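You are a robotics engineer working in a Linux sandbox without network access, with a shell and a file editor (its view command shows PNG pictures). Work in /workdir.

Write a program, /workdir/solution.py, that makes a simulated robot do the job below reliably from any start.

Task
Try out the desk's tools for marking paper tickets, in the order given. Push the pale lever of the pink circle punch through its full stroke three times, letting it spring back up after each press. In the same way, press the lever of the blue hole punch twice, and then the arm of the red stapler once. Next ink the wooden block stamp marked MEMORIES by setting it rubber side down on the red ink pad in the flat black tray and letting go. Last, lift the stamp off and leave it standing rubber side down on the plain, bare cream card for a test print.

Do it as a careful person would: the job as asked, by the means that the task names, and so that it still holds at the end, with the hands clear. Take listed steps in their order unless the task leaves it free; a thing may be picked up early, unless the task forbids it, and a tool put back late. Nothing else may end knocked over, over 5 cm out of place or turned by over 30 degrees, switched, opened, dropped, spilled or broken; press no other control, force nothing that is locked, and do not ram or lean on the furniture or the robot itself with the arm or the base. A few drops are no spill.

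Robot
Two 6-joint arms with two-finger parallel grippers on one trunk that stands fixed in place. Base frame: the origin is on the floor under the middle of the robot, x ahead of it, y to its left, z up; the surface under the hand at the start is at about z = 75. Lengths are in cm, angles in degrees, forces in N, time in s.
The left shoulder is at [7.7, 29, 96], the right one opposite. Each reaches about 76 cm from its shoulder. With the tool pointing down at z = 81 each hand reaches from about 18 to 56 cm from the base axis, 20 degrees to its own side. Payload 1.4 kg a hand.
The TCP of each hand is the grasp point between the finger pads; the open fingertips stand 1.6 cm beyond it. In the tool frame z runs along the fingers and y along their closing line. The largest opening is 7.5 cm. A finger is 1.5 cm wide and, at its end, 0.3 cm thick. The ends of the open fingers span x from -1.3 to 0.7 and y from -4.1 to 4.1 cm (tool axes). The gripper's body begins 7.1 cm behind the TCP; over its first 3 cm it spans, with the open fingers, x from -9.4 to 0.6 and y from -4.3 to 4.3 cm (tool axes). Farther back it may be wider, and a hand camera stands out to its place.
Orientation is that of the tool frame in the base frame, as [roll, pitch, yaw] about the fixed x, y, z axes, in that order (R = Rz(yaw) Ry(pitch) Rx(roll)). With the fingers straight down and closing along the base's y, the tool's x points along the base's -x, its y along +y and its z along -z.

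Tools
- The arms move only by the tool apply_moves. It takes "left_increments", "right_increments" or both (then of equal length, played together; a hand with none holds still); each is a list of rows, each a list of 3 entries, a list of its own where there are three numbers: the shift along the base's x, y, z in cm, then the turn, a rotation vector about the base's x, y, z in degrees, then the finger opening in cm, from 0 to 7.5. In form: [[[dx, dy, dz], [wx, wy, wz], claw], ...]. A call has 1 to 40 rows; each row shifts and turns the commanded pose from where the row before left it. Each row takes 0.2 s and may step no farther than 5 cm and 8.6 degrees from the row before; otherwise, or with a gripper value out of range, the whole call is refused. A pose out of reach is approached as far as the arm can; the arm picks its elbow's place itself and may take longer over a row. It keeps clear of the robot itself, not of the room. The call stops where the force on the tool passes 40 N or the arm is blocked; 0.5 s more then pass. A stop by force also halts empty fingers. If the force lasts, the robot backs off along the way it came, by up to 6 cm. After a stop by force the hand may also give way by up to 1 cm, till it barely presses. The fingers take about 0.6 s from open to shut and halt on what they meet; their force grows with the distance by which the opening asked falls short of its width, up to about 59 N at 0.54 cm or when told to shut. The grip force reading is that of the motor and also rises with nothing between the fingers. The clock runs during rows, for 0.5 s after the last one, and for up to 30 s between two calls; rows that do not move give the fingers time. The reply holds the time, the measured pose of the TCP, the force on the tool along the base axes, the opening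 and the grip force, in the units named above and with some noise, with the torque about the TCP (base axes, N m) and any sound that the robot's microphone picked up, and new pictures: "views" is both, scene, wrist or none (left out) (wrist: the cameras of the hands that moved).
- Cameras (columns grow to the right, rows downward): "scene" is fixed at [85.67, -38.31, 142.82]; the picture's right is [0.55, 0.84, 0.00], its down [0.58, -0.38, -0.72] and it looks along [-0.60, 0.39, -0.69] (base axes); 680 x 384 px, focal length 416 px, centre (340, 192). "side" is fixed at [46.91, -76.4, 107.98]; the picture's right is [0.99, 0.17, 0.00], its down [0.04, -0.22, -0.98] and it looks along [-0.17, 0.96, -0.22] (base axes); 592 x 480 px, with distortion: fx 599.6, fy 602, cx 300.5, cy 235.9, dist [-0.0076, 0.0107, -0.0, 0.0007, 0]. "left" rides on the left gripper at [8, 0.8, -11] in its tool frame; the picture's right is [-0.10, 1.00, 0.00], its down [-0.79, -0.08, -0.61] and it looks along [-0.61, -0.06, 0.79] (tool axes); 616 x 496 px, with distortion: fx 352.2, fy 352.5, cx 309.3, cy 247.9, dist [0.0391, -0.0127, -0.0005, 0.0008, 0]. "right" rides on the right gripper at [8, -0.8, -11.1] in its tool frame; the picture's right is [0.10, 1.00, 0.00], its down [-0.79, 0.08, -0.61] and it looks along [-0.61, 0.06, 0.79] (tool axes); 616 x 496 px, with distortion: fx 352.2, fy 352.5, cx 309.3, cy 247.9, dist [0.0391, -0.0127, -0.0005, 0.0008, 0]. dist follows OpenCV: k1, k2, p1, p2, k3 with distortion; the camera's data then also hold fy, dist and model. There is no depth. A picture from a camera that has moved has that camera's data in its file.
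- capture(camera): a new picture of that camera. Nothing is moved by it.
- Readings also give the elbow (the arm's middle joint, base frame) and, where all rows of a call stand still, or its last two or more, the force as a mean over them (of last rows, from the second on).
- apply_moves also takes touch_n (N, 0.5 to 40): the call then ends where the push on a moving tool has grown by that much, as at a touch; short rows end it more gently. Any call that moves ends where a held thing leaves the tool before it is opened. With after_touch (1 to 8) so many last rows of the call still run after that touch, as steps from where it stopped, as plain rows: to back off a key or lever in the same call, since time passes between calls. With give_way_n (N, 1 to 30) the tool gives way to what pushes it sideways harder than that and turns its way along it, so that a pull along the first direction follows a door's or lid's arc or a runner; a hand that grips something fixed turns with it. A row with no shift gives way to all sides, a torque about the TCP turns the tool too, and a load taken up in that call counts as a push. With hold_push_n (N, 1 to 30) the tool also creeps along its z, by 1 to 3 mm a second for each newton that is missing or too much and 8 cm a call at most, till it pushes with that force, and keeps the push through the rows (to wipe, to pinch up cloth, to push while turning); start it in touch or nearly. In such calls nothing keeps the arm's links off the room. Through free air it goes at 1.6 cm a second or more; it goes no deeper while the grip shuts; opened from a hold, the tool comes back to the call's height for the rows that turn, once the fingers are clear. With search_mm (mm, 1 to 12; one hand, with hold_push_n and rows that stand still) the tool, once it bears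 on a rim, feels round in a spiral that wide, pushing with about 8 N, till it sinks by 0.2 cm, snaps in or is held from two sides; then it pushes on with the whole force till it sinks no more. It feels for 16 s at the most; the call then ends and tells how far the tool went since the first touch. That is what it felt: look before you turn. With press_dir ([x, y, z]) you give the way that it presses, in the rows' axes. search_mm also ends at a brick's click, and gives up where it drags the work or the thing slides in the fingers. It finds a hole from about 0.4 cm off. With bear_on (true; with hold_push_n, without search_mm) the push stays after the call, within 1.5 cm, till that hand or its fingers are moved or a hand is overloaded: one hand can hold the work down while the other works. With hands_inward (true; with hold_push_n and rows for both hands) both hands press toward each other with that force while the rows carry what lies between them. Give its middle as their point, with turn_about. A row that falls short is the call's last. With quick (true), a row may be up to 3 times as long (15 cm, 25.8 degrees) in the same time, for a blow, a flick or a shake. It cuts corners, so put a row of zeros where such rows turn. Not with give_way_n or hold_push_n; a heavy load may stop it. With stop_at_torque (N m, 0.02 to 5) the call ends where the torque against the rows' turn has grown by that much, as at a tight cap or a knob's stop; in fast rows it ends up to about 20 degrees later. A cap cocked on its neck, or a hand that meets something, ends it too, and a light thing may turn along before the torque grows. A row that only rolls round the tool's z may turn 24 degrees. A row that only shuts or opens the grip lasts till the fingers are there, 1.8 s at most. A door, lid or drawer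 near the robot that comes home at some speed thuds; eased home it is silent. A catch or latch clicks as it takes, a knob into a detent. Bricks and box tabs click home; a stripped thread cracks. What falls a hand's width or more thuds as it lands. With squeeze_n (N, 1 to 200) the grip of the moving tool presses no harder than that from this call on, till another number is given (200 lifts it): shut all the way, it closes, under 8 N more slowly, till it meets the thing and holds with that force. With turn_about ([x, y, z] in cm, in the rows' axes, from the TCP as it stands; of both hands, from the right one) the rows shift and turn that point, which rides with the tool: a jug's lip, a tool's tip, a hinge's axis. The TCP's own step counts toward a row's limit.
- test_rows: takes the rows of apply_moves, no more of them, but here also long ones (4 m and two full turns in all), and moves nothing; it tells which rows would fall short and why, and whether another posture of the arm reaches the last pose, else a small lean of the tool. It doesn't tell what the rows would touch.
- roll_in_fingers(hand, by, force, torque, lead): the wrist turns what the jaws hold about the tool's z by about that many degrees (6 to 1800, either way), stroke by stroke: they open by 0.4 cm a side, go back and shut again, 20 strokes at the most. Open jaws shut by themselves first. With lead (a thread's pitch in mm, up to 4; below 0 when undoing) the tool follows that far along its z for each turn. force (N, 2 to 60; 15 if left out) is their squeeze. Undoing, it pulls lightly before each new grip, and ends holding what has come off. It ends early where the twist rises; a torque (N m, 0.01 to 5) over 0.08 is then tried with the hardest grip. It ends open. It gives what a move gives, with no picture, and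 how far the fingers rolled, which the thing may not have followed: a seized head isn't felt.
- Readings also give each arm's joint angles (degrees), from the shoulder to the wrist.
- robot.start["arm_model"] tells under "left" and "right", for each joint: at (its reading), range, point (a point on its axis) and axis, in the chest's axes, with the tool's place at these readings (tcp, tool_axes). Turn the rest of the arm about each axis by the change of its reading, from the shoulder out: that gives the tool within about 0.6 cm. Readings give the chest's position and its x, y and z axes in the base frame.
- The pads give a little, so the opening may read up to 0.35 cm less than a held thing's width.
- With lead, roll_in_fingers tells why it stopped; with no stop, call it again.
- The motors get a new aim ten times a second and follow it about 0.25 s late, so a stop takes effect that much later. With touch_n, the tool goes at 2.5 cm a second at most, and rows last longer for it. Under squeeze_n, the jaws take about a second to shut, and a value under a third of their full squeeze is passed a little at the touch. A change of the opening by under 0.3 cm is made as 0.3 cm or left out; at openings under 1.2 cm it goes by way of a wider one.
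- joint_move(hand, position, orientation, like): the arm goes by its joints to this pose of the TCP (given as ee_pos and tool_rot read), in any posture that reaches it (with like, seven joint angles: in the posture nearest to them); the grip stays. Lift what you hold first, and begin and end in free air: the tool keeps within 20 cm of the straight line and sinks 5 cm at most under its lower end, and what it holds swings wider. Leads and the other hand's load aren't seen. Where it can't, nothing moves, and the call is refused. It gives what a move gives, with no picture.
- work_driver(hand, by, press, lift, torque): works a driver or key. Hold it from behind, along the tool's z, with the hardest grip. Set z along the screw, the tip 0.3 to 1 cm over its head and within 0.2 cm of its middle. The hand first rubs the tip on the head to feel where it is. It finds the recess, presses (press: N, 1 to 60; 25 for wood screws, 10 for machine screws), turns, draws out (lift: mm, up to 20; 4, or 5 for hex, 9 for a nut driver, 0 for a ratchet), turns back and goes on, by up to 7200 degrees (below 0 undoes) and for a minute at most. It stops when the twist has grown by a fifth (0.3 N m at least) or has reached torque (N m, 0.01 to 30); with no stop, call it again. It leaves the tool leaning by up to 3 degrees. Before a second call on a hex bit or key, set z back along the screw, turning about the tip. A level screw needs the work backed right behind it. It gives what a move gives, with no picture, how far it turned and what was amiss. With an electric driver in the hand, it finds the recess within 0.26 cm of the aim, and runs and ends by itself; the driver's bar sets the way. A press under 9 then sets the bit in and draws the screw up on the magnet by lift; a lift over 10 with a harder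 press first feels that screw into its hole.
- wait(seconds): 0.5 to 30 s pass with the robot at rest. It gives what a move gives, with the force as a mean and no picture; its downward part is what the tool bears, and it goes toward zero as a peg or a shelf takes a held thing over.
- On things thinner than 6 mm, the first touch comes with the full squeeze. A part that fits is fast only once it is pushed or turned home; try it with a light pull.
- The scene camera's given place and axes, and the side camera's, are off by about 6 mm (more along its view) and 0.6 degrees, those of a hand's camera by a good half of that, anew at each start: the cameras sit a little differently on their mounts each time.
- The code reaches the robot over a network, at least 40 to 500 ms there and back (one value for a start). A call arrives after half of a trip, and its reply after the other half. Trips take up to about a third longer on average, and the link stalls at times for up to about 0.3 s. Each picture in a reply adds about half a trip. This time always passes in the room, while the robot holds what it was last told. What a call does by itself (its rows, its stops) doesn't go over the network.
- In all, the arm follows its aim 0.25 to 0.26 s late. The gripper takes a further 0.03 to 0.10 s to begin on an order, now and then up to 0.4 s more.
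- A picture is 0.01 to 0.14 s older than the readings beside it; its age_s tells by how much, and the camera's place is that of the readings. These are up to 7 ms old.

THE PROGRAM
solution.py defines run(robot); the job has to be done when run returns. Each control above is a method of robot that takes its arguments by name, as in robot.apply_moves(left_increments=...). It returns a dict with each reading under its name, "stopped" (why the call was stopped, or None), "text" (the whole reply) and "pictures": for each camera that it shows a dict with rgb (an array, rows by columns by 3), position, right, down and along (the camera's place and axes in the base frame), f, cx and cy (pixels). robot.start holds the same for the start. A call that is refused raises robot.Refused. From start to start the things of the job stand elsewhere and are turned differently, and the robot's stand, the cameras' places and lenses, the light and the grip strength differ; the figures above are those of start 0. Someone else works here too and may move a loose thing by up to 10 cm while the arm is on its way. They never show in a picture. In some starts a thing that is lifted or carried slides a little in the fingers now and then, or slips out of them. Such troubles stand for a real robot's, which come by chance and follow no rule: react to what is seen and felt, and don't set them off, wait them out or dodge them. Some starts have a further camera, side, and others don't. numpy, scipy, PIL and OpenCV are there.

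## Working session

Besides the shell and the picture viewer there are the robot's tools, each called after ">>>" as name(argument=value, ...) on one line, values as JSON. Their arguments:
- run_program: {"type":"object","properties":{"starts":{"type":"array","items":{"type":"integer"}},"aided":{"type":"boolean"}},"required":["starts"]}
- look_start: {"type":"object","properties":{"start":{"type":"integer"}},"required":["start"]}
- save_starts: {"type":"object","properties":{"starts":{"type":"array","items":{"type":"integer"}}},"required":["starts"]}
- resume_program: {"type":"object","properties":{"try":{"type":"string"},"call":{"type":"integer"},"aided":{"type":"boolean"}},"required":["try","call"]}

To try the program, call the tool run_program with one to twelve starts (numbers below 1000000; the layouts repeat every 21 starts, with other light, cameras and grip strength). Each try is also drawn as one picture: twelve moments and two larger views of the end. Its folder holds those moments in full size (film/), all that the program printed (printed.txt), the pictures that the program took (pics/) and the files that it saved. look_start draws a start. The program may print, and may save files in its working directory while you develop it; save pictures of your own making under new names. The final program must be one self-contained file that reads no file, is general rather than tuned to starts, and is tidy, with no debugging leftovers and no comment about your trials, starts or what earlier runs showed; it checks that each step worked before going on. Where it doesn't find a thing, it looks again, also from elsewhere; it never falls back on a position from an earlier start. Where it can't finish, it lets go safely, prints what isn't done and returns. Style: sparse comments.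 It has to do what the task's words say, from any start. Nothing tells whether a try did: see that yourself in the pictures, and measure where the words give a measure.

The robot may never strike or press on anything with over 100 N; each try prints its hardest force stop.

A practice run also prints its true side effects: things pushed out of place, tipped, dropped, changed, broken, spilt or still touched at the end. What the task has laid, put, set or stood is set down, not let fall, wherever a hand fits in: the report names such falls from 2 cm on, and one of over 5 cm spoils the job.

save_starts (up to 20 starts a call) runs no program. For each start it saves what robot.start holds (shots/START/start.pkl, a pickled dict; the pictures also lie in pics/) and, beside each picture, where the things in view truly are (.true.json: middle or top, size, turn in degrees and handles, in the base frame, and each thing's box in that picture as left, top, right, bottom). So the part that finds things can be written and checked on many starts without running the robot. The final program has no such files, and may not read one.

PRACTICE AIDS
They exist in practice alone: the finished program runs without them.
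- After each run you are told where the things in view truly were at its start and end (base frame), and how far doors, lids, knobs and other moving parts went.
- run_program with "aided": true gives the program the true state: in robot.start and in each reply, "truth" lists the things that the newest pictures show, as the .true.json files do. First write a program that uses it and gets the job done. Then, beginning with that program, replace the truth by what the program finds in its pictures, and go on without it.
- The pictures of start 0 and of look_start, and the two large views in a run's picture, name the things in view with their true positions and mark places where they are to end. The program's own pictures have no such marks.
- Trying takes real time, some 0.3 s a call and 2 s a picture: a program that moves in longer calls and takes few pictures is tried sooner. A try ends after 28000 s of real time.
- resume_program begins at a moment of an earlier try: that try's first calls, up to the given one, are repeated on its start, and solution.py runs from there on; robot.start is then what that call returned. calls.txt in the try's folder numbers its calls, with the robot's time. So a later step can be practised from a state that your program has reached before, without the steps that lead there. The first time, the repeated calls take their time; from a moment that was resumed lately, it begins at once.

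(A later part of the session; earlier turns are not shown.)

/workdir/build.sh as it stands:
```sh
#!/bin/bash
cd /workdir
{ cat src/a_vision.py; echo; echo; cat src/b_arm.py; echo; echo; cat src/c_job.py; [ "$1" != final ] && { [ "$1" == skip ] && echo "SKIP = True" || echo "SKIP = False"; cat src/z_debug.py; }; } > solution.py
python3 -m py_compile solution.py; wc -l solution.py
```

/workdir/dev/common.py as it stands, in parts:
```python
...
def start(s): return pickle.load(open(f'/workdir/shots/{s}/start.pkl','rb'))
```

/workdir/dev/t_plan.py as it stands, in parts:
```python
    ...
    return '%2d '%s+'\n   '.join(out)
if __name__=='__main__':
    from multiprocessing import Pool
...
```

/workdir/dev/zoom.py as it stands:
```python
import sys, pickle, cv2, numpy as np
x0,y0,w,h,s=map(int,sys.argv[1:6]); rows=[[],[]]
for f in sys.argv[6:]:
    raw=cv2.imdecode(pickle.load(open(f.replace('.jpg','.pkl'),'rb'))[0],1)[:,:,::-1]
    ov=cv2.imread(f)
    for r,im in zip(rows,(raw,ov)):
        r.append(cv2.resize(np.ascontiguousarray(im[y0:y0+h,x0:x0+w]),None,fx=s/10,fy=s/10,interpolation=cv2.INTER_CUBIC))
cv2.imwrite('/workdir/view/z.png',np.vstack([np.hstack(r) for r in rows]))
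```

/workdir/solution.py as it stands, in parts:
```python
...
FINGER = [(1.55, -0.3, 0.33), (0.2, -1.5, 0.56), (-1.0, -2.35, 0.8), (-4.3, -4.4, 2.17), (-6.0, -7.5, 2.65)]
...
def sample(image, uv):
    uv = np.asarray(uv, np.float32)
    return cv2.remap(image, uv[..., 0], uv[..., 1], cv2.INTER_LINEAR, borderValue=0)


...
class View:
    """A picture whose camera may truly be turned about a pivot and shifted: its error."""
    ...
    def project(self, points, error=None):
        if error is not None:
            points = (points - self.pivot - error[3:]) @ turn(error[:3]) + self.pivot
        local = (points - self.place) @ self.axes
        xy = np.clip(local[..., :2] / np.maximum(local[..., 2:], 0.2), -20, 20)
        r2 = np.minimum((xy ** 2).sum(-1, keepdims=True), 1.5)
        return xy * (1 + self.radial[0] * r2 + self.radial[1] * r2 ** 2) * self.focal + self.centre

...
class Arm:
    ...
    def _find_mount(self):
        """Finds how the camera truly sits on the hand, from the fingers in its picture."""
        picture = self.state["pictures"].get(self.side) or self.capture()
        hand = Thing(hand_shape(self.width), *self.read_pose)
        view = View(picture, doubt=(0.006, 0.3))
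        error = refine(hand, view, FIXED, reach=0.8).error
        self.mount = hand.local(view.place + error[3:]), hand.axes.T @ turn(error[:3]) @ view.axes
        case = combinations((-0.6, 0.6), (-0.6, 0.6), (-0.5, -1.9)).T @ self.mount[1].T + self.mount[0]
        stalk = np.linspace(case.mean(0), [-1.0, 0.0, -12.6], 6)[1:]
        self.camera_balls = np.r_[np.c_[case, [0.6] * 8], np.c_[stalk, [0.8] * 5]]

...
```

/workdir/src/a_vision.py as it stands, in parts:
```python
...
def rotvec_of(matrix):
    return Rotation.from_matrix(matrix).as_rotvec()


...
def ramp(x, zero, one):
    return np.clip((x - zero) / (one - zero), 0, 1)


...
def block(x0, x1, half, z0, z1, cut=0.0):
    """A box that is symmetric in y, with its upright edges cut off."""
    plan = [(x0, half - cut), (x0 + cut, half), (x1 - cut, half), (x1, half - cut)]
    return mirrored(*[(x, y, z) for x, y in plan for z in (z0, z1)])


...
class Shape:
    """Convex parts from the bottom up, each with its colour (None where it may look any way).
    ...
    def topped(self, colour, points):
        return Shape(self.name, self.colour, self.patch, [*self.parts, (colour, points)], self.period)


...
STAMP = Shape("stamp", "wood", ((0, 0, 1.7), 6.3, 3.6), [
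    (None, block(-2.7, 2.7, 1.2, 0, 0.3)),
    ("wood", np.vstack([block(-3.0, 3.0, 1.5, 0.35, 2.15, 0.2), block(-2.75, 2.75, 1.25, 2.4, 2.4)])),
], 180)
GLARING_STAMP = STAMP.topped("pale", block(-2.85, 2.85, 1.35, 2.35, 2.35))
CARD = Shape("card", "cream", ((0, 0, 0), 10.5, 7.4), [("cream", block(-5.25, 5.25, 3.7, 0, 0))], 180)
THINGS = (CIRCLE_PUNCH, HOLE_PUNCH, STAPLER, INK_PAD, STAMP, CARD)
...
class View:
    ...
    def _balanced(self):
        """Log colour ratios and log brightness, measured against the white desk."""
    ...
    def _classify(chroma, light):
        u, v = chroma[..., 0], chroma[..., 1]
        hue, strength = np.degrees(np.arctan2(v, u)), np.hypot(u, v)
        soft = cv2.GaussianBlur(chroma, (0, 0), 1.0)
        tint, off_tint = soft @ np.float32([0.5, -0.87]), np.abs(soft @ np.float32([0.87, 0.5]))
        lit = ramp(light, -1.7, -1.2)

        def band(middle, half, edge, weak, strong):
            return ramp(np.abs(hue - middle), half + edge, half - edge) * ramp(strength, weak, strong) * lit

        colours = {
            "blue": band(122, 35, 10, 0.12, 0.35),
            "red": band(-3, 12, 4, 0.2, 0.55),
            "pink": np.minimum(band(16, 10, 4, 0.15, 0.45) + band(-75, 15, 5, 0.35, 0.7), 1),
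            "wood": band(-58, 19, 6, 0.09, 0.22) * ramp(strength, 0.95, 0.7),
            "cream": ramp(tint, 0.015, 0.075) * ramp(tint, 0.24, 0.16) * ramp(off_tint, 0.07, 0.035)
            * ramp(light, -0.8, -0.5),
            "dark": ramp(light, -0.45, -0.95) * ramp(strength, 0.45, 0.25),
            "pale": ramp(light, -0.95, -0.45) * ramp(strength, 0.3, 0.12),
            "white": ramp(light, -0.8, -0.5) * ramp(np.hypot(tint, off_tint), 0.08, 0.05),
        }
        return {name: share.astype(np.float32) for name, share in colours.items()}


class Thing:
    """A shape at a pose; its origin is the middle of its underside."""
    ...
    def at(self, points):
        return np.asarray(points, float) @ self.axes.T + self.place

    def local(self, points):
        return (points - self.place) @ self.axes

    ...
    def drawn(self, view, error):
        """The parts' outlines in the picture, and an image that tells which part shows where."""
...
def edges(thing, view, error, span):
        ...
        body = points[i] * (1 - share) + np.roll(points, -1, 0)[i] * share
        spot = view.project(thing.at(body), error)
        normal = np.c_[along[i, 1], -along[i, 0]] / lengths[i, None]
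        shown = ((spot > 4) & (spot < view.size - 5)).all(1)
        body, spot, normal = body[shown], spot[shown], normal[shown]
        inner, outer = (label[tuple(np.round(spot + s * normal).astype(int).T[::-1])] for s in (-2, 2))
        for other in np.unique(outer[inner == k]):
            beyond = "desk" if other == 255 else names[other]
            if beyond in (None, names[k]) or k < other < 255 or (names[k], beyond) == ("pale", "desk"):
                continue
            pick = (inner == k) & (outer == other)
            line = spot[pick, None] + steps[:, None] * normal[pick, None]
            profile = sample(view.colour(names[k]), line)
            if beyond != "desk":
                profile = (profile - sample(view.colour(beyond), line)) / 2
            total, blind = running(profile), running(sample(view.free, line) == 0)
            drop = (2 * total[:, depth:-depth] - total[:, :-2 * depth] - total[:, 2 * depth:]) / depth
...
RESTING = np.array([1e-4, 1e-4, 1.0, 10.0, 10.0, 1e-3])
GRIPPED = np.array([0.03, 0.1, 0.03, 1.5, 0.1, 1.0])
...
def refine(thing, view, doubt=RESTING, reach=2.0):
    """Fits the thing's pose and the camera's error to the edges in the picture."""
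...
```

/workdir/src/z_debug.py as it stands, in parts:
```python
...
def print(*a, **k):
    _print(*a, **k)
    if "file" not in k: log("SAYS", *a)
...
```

>>> run_program(starts=[0], aided=true)

```text
start 0: the program ran to its end; ended at 7 s after 17 calls; force stops 0; side effects: none; picture: runs/013_start0/film.png
truly, at the start (base frame, cm): punch lever middle [44.5, -5.0, 80.8], turned to -14.0 degrees (shut -14.0, open 0.0); hole punch lever middle [43.0, -22.0, 80.8], turned to -0.0 degrees (shut 0.0, open 16.0); stapler arm middle [42.0, 9.9, 79.1], turned to -0.0 degrees (shut 0.0, open 9.0); rubber stamp middle [32.0, 9.4, 76.2], turned 145.0 degrees; red ink pad middle [45.7, 26.4, 75.8], turned -137.0 degrees; card middle [57.5, -10.5, 75.0], turned 89.0 degrees; punch ram middle [44.0, -5.0, 78.8], slid to 1.22 (shut -0.1, open 1.4); card strip middle [41.2, -7.0, 76.2], turned -90.0 degrees; stapler middle [42.0, 10.0, 76.6], turned -90.0 degrees; hole punch middle [44.0, -22.0, 76.9], turned -90.0 degrees; circle punch middle [42.8, -5.0, 77.5], turned -90.0 degrees; self-adhesive button middle [62.1, 27.5, 75.4], turned -70.0 degrees; card strip middle [58.0, -36.5, 75.0], turned -93.0 degrees; self-adhesive button middle [66.5, -18.5, 75.3], turned -40.0 degrees; self-adhesive button middle [67.0, -8.5, 75.3], turned -90.0 degrees; self-adhesive button middle [67.5, -13.5, 75.3], turned -65.0 degrees
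truly, at the end (base frame, cm): punch lever middle [44.5, -5.0, 80.8], turned to -14.0 degrees (shut -14.0, open 0.0); hole punch lever middle [43.0, -22.0, 80.8], turned to -0.0 degrees (shut 0.0, open 16.0); stapler arm middle [42.0, 9.9, 79.1], turned to -0.0 degrees (shut 0.0, open 9.0); rubber stamp middle [32.0, 9.4, 76.2], turned 145.0 degrees; red ink pad middle [45.7, 26.4, 75.8], turned -137.0 degrees; card middle [57.5, -10.5, 75.0], turned 89.0 degrees; punch ram middle [44.0, -5.0, 78.8], slid to 1.22 (shut -0.1, open 1.4); card strip middle [41.2, -7.0, 76.2], turned -90.0 degrees; stapler middle [42.0, 10.0, 76.6], turned -90.0 degrees; hole punch middle [44.0, -22.0, 76.9], turned -90.0 degrees; circle punch middle [42.8, -5.0, 77.5], turned -90.0 degrees; self-adhesive button middle [62.1, 27.5, 75.4], turned -70.0 degrees; card strip middle [58.0, -36.5, 75.0], turned -93.0 degrees; self-adhesive button middle [66.5, -18.5, 75.3], turned -40.0 degrees; self-adhesive button middle [67.0, -8.5, 75.3], turned -90.0 degrees; self-adhesive button middle [67.5, -13.5, 75.3], turned -65.0 degrees
truly, parts that move: punch lever turns from -14 (shut) to 0 (open) degrees: -14 at the start, -14 to -14 on the way, -14 at the end; hole punch lever turns from 0 (shut) to 16 (open) degrees: -0 at the start, -0 to -0 on the way, -0 at the end; stapler arm turns from 0 (shut) to 9 (open) degrees: -0 at the start, -0 to -0 on the way, -0 at the end; punch ram slides from -1 (shut) to 14 (open) mm: 12.2 at the start, 12.2 to 12.2 on the way, 12.2 at the end
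```

```bash
cd /workdir && d=$(ls -d runs/013*); cut -c1-900 $d/log.txt | head -1;  cut -c1-240 $d/log.txt | tail -n +2
```

```text
50 50 leeway 5.6 5.4 every row is in reach
45 45 leeway 6.3 6.0 every row is in reach
40 50 leeway 7.0 5.4 every row is in reach
40 55 leeway 7.0 4.7 every row is in reach
40 60 leeway 7.0 4.1 every row is in reach
30 60 leeway 8.5 4.1 every row is in reach
30 70 leeway 8.5 3.1 every row is in reach
-35 45 leeway 0.4 5.1 right hand would fall short: row 2 (row 2: the arm would meet the robot's body; short by 0.6 cm and 2.0 degrees; another posture of the arm reaches the last pose)
-40 45 leeway 0.5 5.1 right hand would fall short: row 2 (row 2: the arm would meet the robot's body; short by 0.6 cm and 2.0 degrees; another posture of the arm reaches the last pose)
-30 50 leeway 0.3 4.3 right hand would fall short: row 1, 2, 3, 4, 5, 6, 7, 8, 9, 10, 11, 12, 13, 14, 15, 16, 17, 18, 19, 20, 21, 22, 23, 24, 25, 26, 27, 28, 29, 30, 31, 32, 33, 34, 35, 36, 37, 38 (row 1: the arm would meet the robot's body
-35 50 leeway 0.4 4.3 right hand would fall short: row 1, 2, 3, 4, 5, 6, 7, 8, 9, 10, 11, 12, 13, 14, 15, 16, 17, 18, 19, 20, 21, 22, 23, 24, 25, 26, 27, 28, 29, 30, 31, 32, 33, 34, 35, 36, 37, 38 (row 1: the arm would meet the robot's body
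45 -35 leeway 5.5 0.8 every row is in reach
45 -40 leeway 5.5 1.0 every row is in reach
40 -40 leeway 6.3 1.0 every row is in reach
50 -30 leeway 4.7 0.7 every row is in reach
-35 -35 leeway -3.0 -2.6 left hand would fall short: row 2, 3, 4, 5, 6, 7, 8, 9, 10, 11, 12, 13, 14, 15, 16, 17, 18, 19, 20, 21, 22, 23, 24, 25, 26, 27, 28, 29, 30, 31, 32, 33, 34, 35, 36, 37, 38 (row 2: joint 6 at its end (1 is at the shou
-40 -40 leeway -3.0 -2.6 left hand would fall short: row 2, 3, 4, 5, 6, 7, 8, 9, 10, 11, 12, 13, 14, 15, 16, 17, 18, 19, 20, 21, 22, 23, 24, 25, 26, 27, 28, 29, 30, 31, 32, 33, 34, 35, 36, 37, 38 (row 2: joint 6 at its end (1 is at the shou
```

```bash
cd /workdir && ./build.sh final > /dev/null && cat > dev/t_prof.py <<'E'
import sys; sys.path.insert(0,'/workdir')
from solution import *
import pickle
ims=[]
for n in (0,4):
    s=pickle.load(open(f'/workdir/shots/{n}/start.pkl','rb'))
    if 'side' not in s['pictures']: continue
    v=View(s['pictures']['side'])
    ax=Rotation.from_euler('xyz',s['right_tool_rot'],degrees=True).as_matrix(); p=np.array(s['right_ee_pos'])
    k=28; X,Z=np.meshgrid(np.arange(-14,11,1/k),np.arange(-20,3,1/k))
    pts=p+np.dstack([X,np.full_like(X,-4.3),Z])@ax.T
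    im=sample(v.rgb,v.project(pts))[:,:,::-1]
    im=(255*(im/255.)**0.55).astype(np.uint8).copy()
    for x in range(-14,11,2):
        for z in range(-20,3,2):
            cv2.circle(im,(int((x+14)*k),int((z+20)*k)),2,(0,255,0) if x or z else (0,0,255),-1)
    for x in range(-12,11,4): cv2.putText(im,str(x),(int((x+14)*k),12),0,0.45,(0,0,255),1)
    for z in range(-18,3,4): cv2.putText(im,str(z),(2,int((z+20)*k)),0,0.45,(0,0,255),1)
    cv2.polylines(im,[np.int32([[(f+14)*k,(z+20)*k] for z,f,_ in FINGER]+[[(-9.4+14)*k,(20-7.1)*k]])],False,(0,255,255),1)
    ims.append(im)
cv2.imwrite('/workdir/view/z.png',np.hstack(ims))
E
python3 dev/t_prof.py
```

```text
(no output)
```

View /workdir/view/z.png

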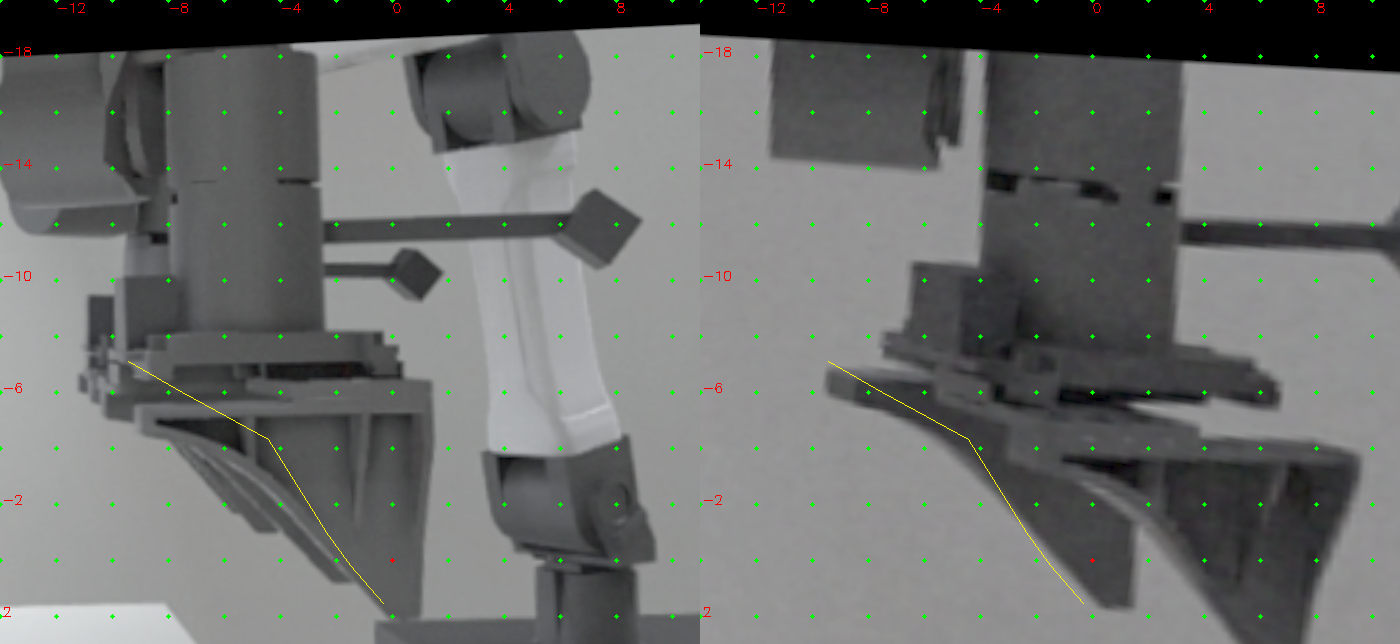

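```bash
cd /workdir && python3 dev/zoom.py 215 0 200 230 12 runs/012_start3/fit{07,08,09}.jpg runs/011_start0/fit{08,09}.jpg runs/012_start18/fit10.jpg
```

```text
(no output)
```

View /workdir/view/z.png

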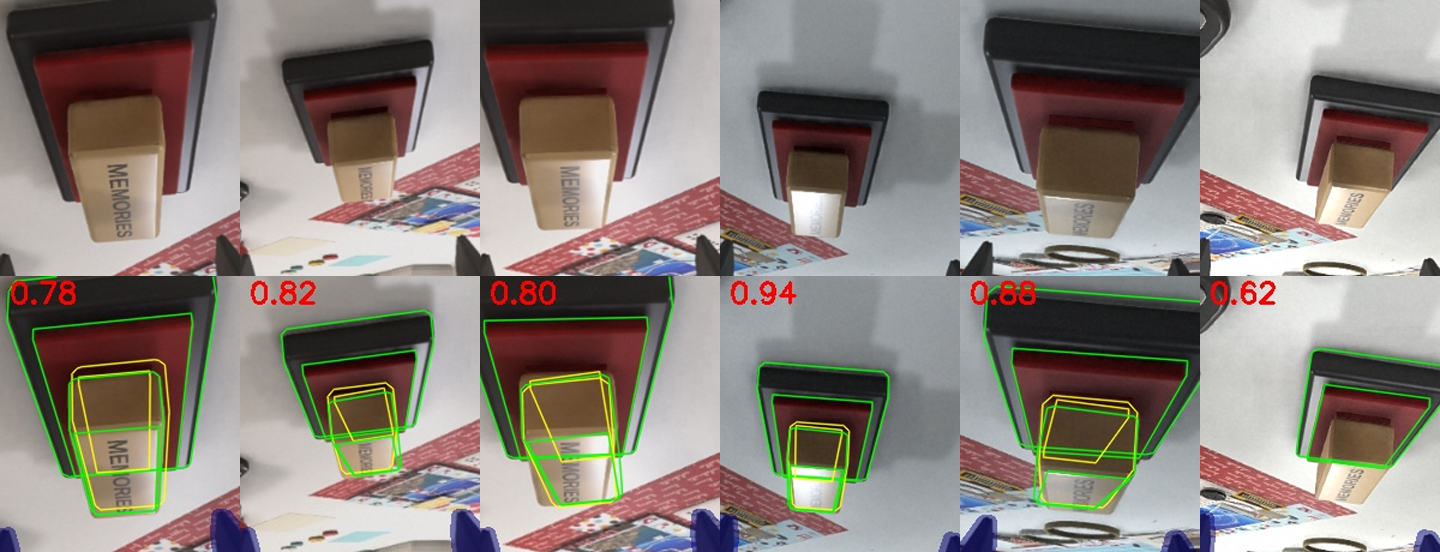

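```bash
cd /workdir && cat > dev/fitlib.py <<'E'
import sys; sys.path.insert(0,'/workdir')
exec(open('/workdir/src/a_vision.py').read())
import pickle, glob
def load(f):
    png,free,focal,centre,radial,keep=pickle.load(open(f,'rb'))
    rgb=cv2.imdecode(png,1)
    out=[]
    for k in keep:
        v=View(dict(rgb=rgb,f=focal[0],fy=focal[1],cx=centre[0],cy=centre[1],dist=radial),(k[0],k[1]),k[2]); v.doubt=k[3]
        v.free=np.unpackbits(free)[:rgb.shape[0]*rgb.shape[1]].reshape(rgb.shape[:2])
        out.append((v,)+tuple(k[4:]))
    return out
E
cat > dev/t_tan.py <<'E'
from fitlib import *
ims=[]
for f in ['012_start3/fit07','012_start3/fit08','012_start3/fit09','011_start0/fit09','012_start18/fit10','011_start2/fit10','011_start2/fit17','012_start15/fit12']:
    v=load('/workdir/runs/%s.pkl'%f)[0][0]
    c,l=v._balanced(); s=np.hypot(c[...,0],c[...,1])
    box=np.s_[40:290,230:390]
    a=v.rgb[box][:,:,::-1]
    b=cv2.applyColorMap(np.uint8(np.clip(s[box],0,1)*255),cv2.COLORMAP_TURBO)
    ims.append(np.vstack([a,b]))
bar=cv2.applyColorMap(np.uint8(np.tile(np.linspace(255,0,500)[:,None],(1,30))),cv2.COLORMAP_TURBO)
cv2.imwrite('/workdir/view/z.png',np.hstack(ims+[bar]))
E
cd dev && python3 t_tan.py
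```

```text
(no output)
```

View /workdir/view/z.png

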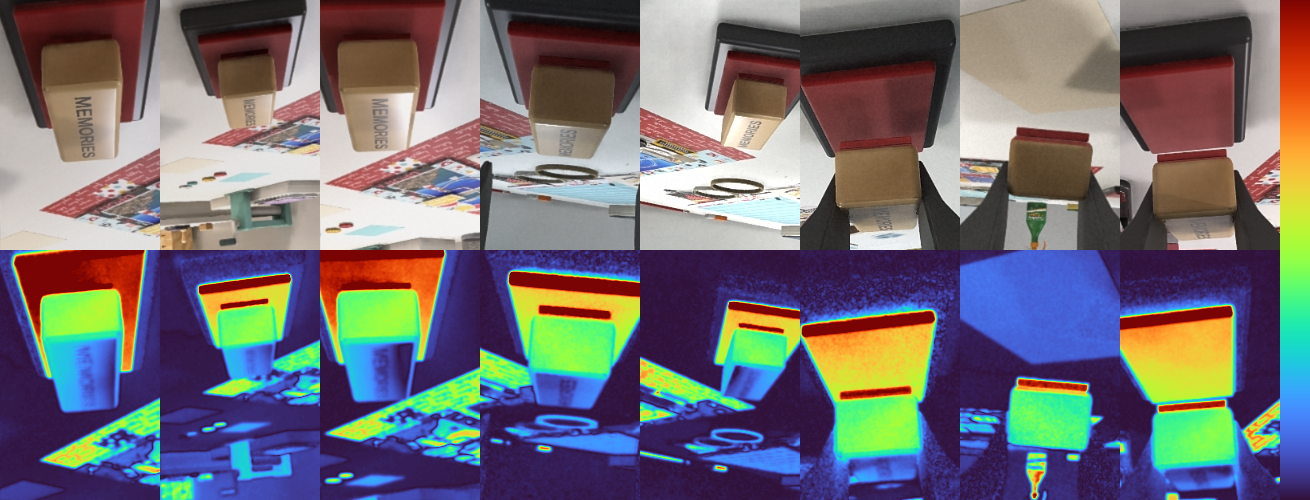

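```bash
cd /workdir && python3 - <<'E'
p='src/a_vision.py'; s=open(p).read()
s=s.replace('''GLARING_STAMP = STAMP.topped("pale", block(-2.85, 2.85, 1.35, 2.35, 2.35))
''','''GLARING_STAMP = Shape("stamp", "tan", None, [
    STAMP.parts[0],
    ("tan", STAMP.parts[1][1]),
    ("faded", block(-2.85, 2.85, 1.35, 2.35, 2.35)),
], 180)
''')
s=s.replace('''            "cream": ramp''','''            "tan": band(-58, 19, 6, 0.2, 0.42) * ramp(strength, 0.95, 0.7),
            "faded": ramp(strength, 0.42, 0.2),
            "cream": ramp''')
s=s.replace('''(names[k], beyond) == ("pale", "desk"):''','''beyond == "desk" and names[k] in ("pale", "faded"):''')
open(p,'w').write(s)
E
cat > dev/t_stamp.py <<'E'
from fitlib import *
from multiprocessing import Pool
def one(f):
    try: items=load(f)
    except Exception: return
    st=[k for k in items if k[1]=='stamp']
    if not st or len(st[0])<7: return
    v,name,place,axes,error,guess,tag=st[0]
    doubt,reach=(GRIPPED,1.2) if tag=='hold' else (RESTING,2.0)
    g=Thing(STAMP,guess[0],guess[1]); txt=f[14:-4]+' '+tag; res=[]
    elev=np.degrees(np.arcsin((g.local(v.place)[2]-2.4)/np.linalg.norm(g.local(v.place)-[0,0,2.4])))
    txt+=' el%3.0f'%elev
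    for shape in (STAMP,GLARING_STAMP):
        r=refine(Thing(shape,*g.pose),v,doubt,reach); res.append(r)
        d=g.local(r.place-r.error[3:]*0); a=np.degrees(rotvec_of(g.axes.T@r.axes))
        txt+=' | %.2f d[%5.2f %5.2f %5.2f] p%3.0f y%3.0f'%(r.score,*d,a[1],a[2])
    r=max(res,key=lambda r:r.score-np.linalg.norm(r.axes[:,2]-g.axes[:,2]))
    im=v.rgb[:,:,::-1].copy(); c=v.project(r.at([0,0,1.2]),r.error).astype(int)
    for (n,_),(p,uv) in zip(r.shape.parts,r.drawn(v,r.error)[0]):
        if n: cv2.polylines(im,[np.round(uv*8).astype(np.int32)],True,(0,255,0) if r.shape is STAMP else (255,255,0),1,cv2.LINE_AA,3)
    im=cv2.getRectSubPix(im,(150,170),(float(c[0]),float(c[1])-10)); cv2.putText(im,f[23:-4].replace('/fit',' '),(2,12),0,0.45,(0,0,255),1)
    return txt,im,elev
if __name__=='__main__':
    fs=sorted(f for p in sys.argv[2:] for f in glob.glob('/workdir/runs/%s/fit*.pkl'%p))
    R=[r for r in Pool(2).map(one,fs) if r and r[2]<float(sys.argv[1])]
    for r in R: print(r[0])
    ims=[r[1] for r in R][:40]; ims+= [ims[0]*0]*(-len(ims)%10)
    cv2.imwrite('/workdir/view/z.png',np.vstack([np.hstack(ims[i:i+10]) for i in range(0,len(ims),10)]))
E
cd dev && OMP_NUM_THREADS=1 python3 t_stamp.py 32 012_start3 012_start23 012_start15 012_start6 | cut -c5- | head -30
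```

```text
start15/fit10 sight el 28 | 0.99 d[ 0.37  0.08  0.00] p -0 y  0 | 0.61 d[-0.07  0.06 -0.00] p -0 y -1
start15/fit11 sight el 20 | 0.96 d[-0.13 -0.00  0.00] p -0 y -0 | 0.80 d[-0.20 -0.07 -0.00] p -0 y -2
start15/fit12 hold el 10 | 0.77 d[-0.18 -0.01  0.26] p  0 y  0 | 0.94 d[ 0.05 -0.02  0.17] p  0 y  0
start15/fit14 hold el  8 | 0.87 d[ 0.19 -0.01  0.02] p -2 y -0 | 0.93 d[ 0.36 -0.02 -0.14] p  0 y  0
start15/fit16 hold el 10 | 0.91 d[-0.10 -0.00 -0.60] p 12 y -0 | 0.95 d[ 0.17 -0.01 -0.09] p  1 y  0
start15/fit18 hold el  8 | 0.86 d[ 0.22 -0.02 -0.02] p -1 y  0 | 0.93 d[ 0.42 -0.02 -0.16] p  0 y  0
start15/fit20 hold el  9 | 0.87 d[ 0.04  0.00 -0.01] p -0 y  0 | 0.94 d[ 0.18 -0.01 -0.13] p  1 y  0
start23/fit08 sight el 29 | 0.98 d[ 0.27 -0.01  0.00] p -0 y -0 | 0.64 d[ 0.21  0.01 -0.00] p -0 y  0
start23/fit09 sight el 23 | 0.99 d[-0.02 -0.04  0.00] p -0 y -0 | 0.70 d[-0.11 -0.11 -0.00] p -0 y -2
start23/fit10 hold el 11 | 0.81 d[-0.50 -0.04  0.17] p -0 y -0 | 0.94 d[-0.29 -0.02 -0.03] p  2 y  0
start23/fit12 hold el 11 | 0.85 d[ 0.04  0.01 -0.03] p -0 y  0 | 0.93 d[ 0.31 -0.00 -0.23] p  2 y  0
start23/fit14 hold el 11 | 0.83 d[ 0.05 -0.01 -0.01] p  0 y -0 | 0.92 d[ 0.64 -0.03  0.10] p -7 y  0
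start23/fit16 hold el 11 | 0.83 d[-0.00  0.00  0.00] p -0 y -0 | 0.93 d[ 0.57 -0.03  0.10] p -7 y  0
start23/fit18 hold el 11 | 0.82 d[ 0.01 -0.01 -0.00] p  0 y -0 | 0.93 d[ 0.58 -0.03  0.12] p -7 y  0
start3/fit03 hold el 23 | 0.59 d[-0.07  0.01  0.12] p -1 y  0 | 0.97 d[ 0.39 -0.02 -0.03] p -4 y -0
start3/fit06 hold el 21 | 0.74 d[ 0.19 -0.02 -0.04] p -2 y -0 | 0.95 d[ 0.36 -0.01 -0.48] p  4 y  0
start3/fit08 sight el 18 | 0.83 d[ 0.43 -0.05  0.00] p -0 y -1 | 0.90 d[ 0.32  0.22  0.00] p  0 y  5
start3/fit09 sight el 25 | 0.72 d[-0.55 -0.21  0.00] p -0 y -7 | 0.90 d[-0.42  0.19  0.00] p  0 y  3
start3/fit10 hold el 11 | 0.69 d[-0.57  0.00  0.30] p -1 y -1 | 0.98 d[-0.28  0.01  0.14] p  0 y -0
start3/fit13 hold el 11 | 0.89 d[-0.08 -0.05  0.04] p -1 y -1 | 0.96 d[ 0.15 -0.01 -0.17] p  2 y  0
start3/fit14 sight el 22 | 0.87 d[-0.47  0.30 -0.00] p  0 y -0 | 0.78 d[-0.38  0.40 -0.00] p -0 y  2
start6/fit08 sight el 30 | 0.99 d[ 0.31 -0.05  0.00] p -0 y -0 | 0.65 d[ 0.22 -0.08 -0.00] p -0 y -1
start6/fit09 sight el 22 | 0.98 d[ 0.03 -0.04  0.00] p -0 y  0 | 0.72 d[-0.26 -0.10 -0.00] p -0 y -2
start6/fit10 hold el 11 | 0.96 d[-0.62 -0.04 -0.41] p 12 y  0 | 0.94 d[-0.16 -0.05  0.03] p  1 y  1
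start6/fit13 hold el  8 | 0.84 d[ 0.28 -0.02  0.03] p -3 y -0 | 0.92 d[ 0.92 -0.04 -0.12] p -6 y  0
start6/fit17 hold el 11 | 0.74 d[ 0.01  0.00 -0.01] p -0 y  0 | 0.87 d[ 0.54 -0.02 -0.01] p -5 y  0
start6/fit18 hold el  8 | 0.98 d[-0.10 -0.01 -0.54] p 10 y -0 | 0.90 d[ 0.41 -0.02 -0.13] p -1 y  0
start6/fit20 sight el 12 | 0.93 d[-0.02  0.25 -0.00] p -0 y  5 | 0.80 d[-0.47  0.64 -0.00] p  0 y -4
```

View /workdir/view/z.png

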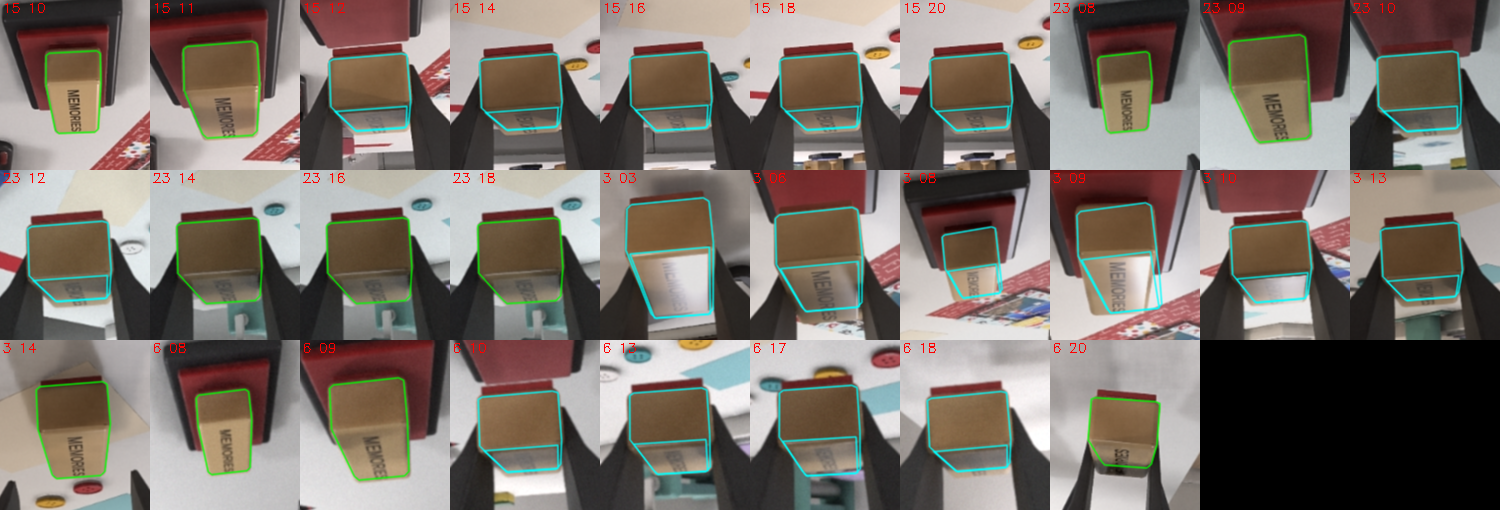

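```bash
cd /workdir && sed -i 's/("faded", block(-2.85, 2.85, 1.35, 2.35, 2.35)),/("faded", block(-2.9, 2.9, 1.6, 2.3, 2.3)),/' src/a_vision.py && cd dev && OMP_NUM_THREADS=1 python3 t_stamp.py 60 012_start3 012_start5 | cut -c5- | head -24
```

```text
start3/fit01 sight el 38 | 0.50 d[ 0.61 -1.12 -0.00] p  0 y  4 | 0.93 d[-1.05 -1.21 -0.00] p -0 y  5
start3/fit02 sight el 36 | 0.59 d[ 0.15 -0.14  0.00] p -0 y -1 | 0.92 d[ 0.69 -0.22 -0.00] p  0 y -2
start3/fit03 hold el 23 | 0.59 d[-0.07  0.01  0.12] p -1 y  0 | 0.96 d[ 0.33 -0.02 -0.12] p -2 y -0
start3/fit06 hold el 21 | 0.74 d[ 0.19 -0.02 -0.04] p -2 y -0 | 0.94 d[ 0.30 -0.01 -0.54] p  6 y  0
start3/fit07 sight el 32 | 0.76 d[ 0.43 -0.19  0.00] p -0 y -0 | 0.89 d[ 0.44 -0.21  0.00] p  0 y -1
start3/fit08 sight el 18 | 0.83 d[ 0.43 -0.05  0.00] p -0 y -1 | 0.93 d[ 0.46  0.01  0.00] p  0 y  0
start3/fit09 sight el 25 | 0.72 d[-0.55 -0.21  0.00] p -0 y -7 | 0.93 d[-0.39 -0.14  0.00] p  0 y -5
start3/fit10 hold el 11 | 0.69 d[-0.57  0.00  0.30] p -1 y -1 | 0.97 d[-0.42  0.01  0.10] p  2 y -0
start3/fit13 hold el 11 | 0.89 d[-0.08 -0.05  0.04] p -1 y -1 | 0.95 d[ 0.05 -0.00 -0.14] p  3 y  0
start3/fit14 sight el 22 | 0.87 d[-0.47  0.30 -0.00] p  0 y -0 | 0.83 d[-0.32  0.29 -0.00] p -0 y -0
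start5/fit03 hold el 53 | 0.86 d[ 0.16 -0.02  0.11] p -1 y  0 | 0.51 d[ 0.39 -0.03 -0.39] p -1 y  0
start5/fit06 hold el 54 | 0.85 d[-0.06 -0.02 -0.00] p  4 y  0 | 0.51 d[ 0.16 -0.00 -0.30] p -0 y -0
start5/fit07 sight el 57 | 0.97 d[-0.04 -0.12  0.00] p -0 y -0 | 0.48 d[-0.05 -0.10 -0.00] p -0 y  1
start5/fit08 sight el 16 | 0.92 d[ 0.52 -0.02  0.00] p -0 y  1 | 0.87 d[ 0.41  0.04 -0.00] p -0 y  3
start5/fit09 sight el 15 | 0.86 d[-0.20 -0.02  0.00] p -0 y  1 | 0.91 d[-0.06  0.06  0.00] p  0 y  2
start5/fit10 sight el 26 | 0.96 d[-2.71  0.47  0.00] p -0 y -2 | 0.75 d[-2.06  0.41  0.00] p -0 y -1
start5/fit11 sight el 25 | 0.95 d[-0.19  0.26  0.00] p  0 y  0 | 0.78 d[-0.23  0.35 -0.00] p -0 y  2
start5/fit12 hold el 11 | 0.66 d[-0.11 -0.01 -0.01] p -1 y  0 | 0.91 d[ 0.05 -0.02 -0.29] p  3 y  0
start5/fit13 hold el  9 | 0.77 d[-0.05 -0.02  0.08] p -2 y -1 | 0.93 d[ 0.19 -0.00 -0.19] p  2 y  0
start5/fit14 sight el 37 | 0.86 d[ 1.92  0.95  0.00] p -0 y -3 | 0.60 d[ 1.00  0.97  0.00] p -0 y -2
start5/fit15 sight el 13 | 0.94 d[-0.18  0.07  0.00] p -0 y  3 | 0.83 d[-0.66  0.29 -0.00] p -0 y -3
start5/fit16 hold el  9 | 0.72 d[ 0.08 -0.01 -0.01] p -1 y -0 | 0.89 d[ 0.35 -0.01 -0.20] p  1 y  0
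start5/fit17 hold el  9 | 0.78 d[ 0.00  0.00  0.10] p -2 y -0 | 0.93 d[ 0.24  0.00 -0.19] p  2 y  0
start5/fit18 sight el 38 | 0.86 d[-0.17  0.25  0.00] p  0 y -1 | 0.58 d[-1.64  0.23 -0.00] p  0 y -1
```

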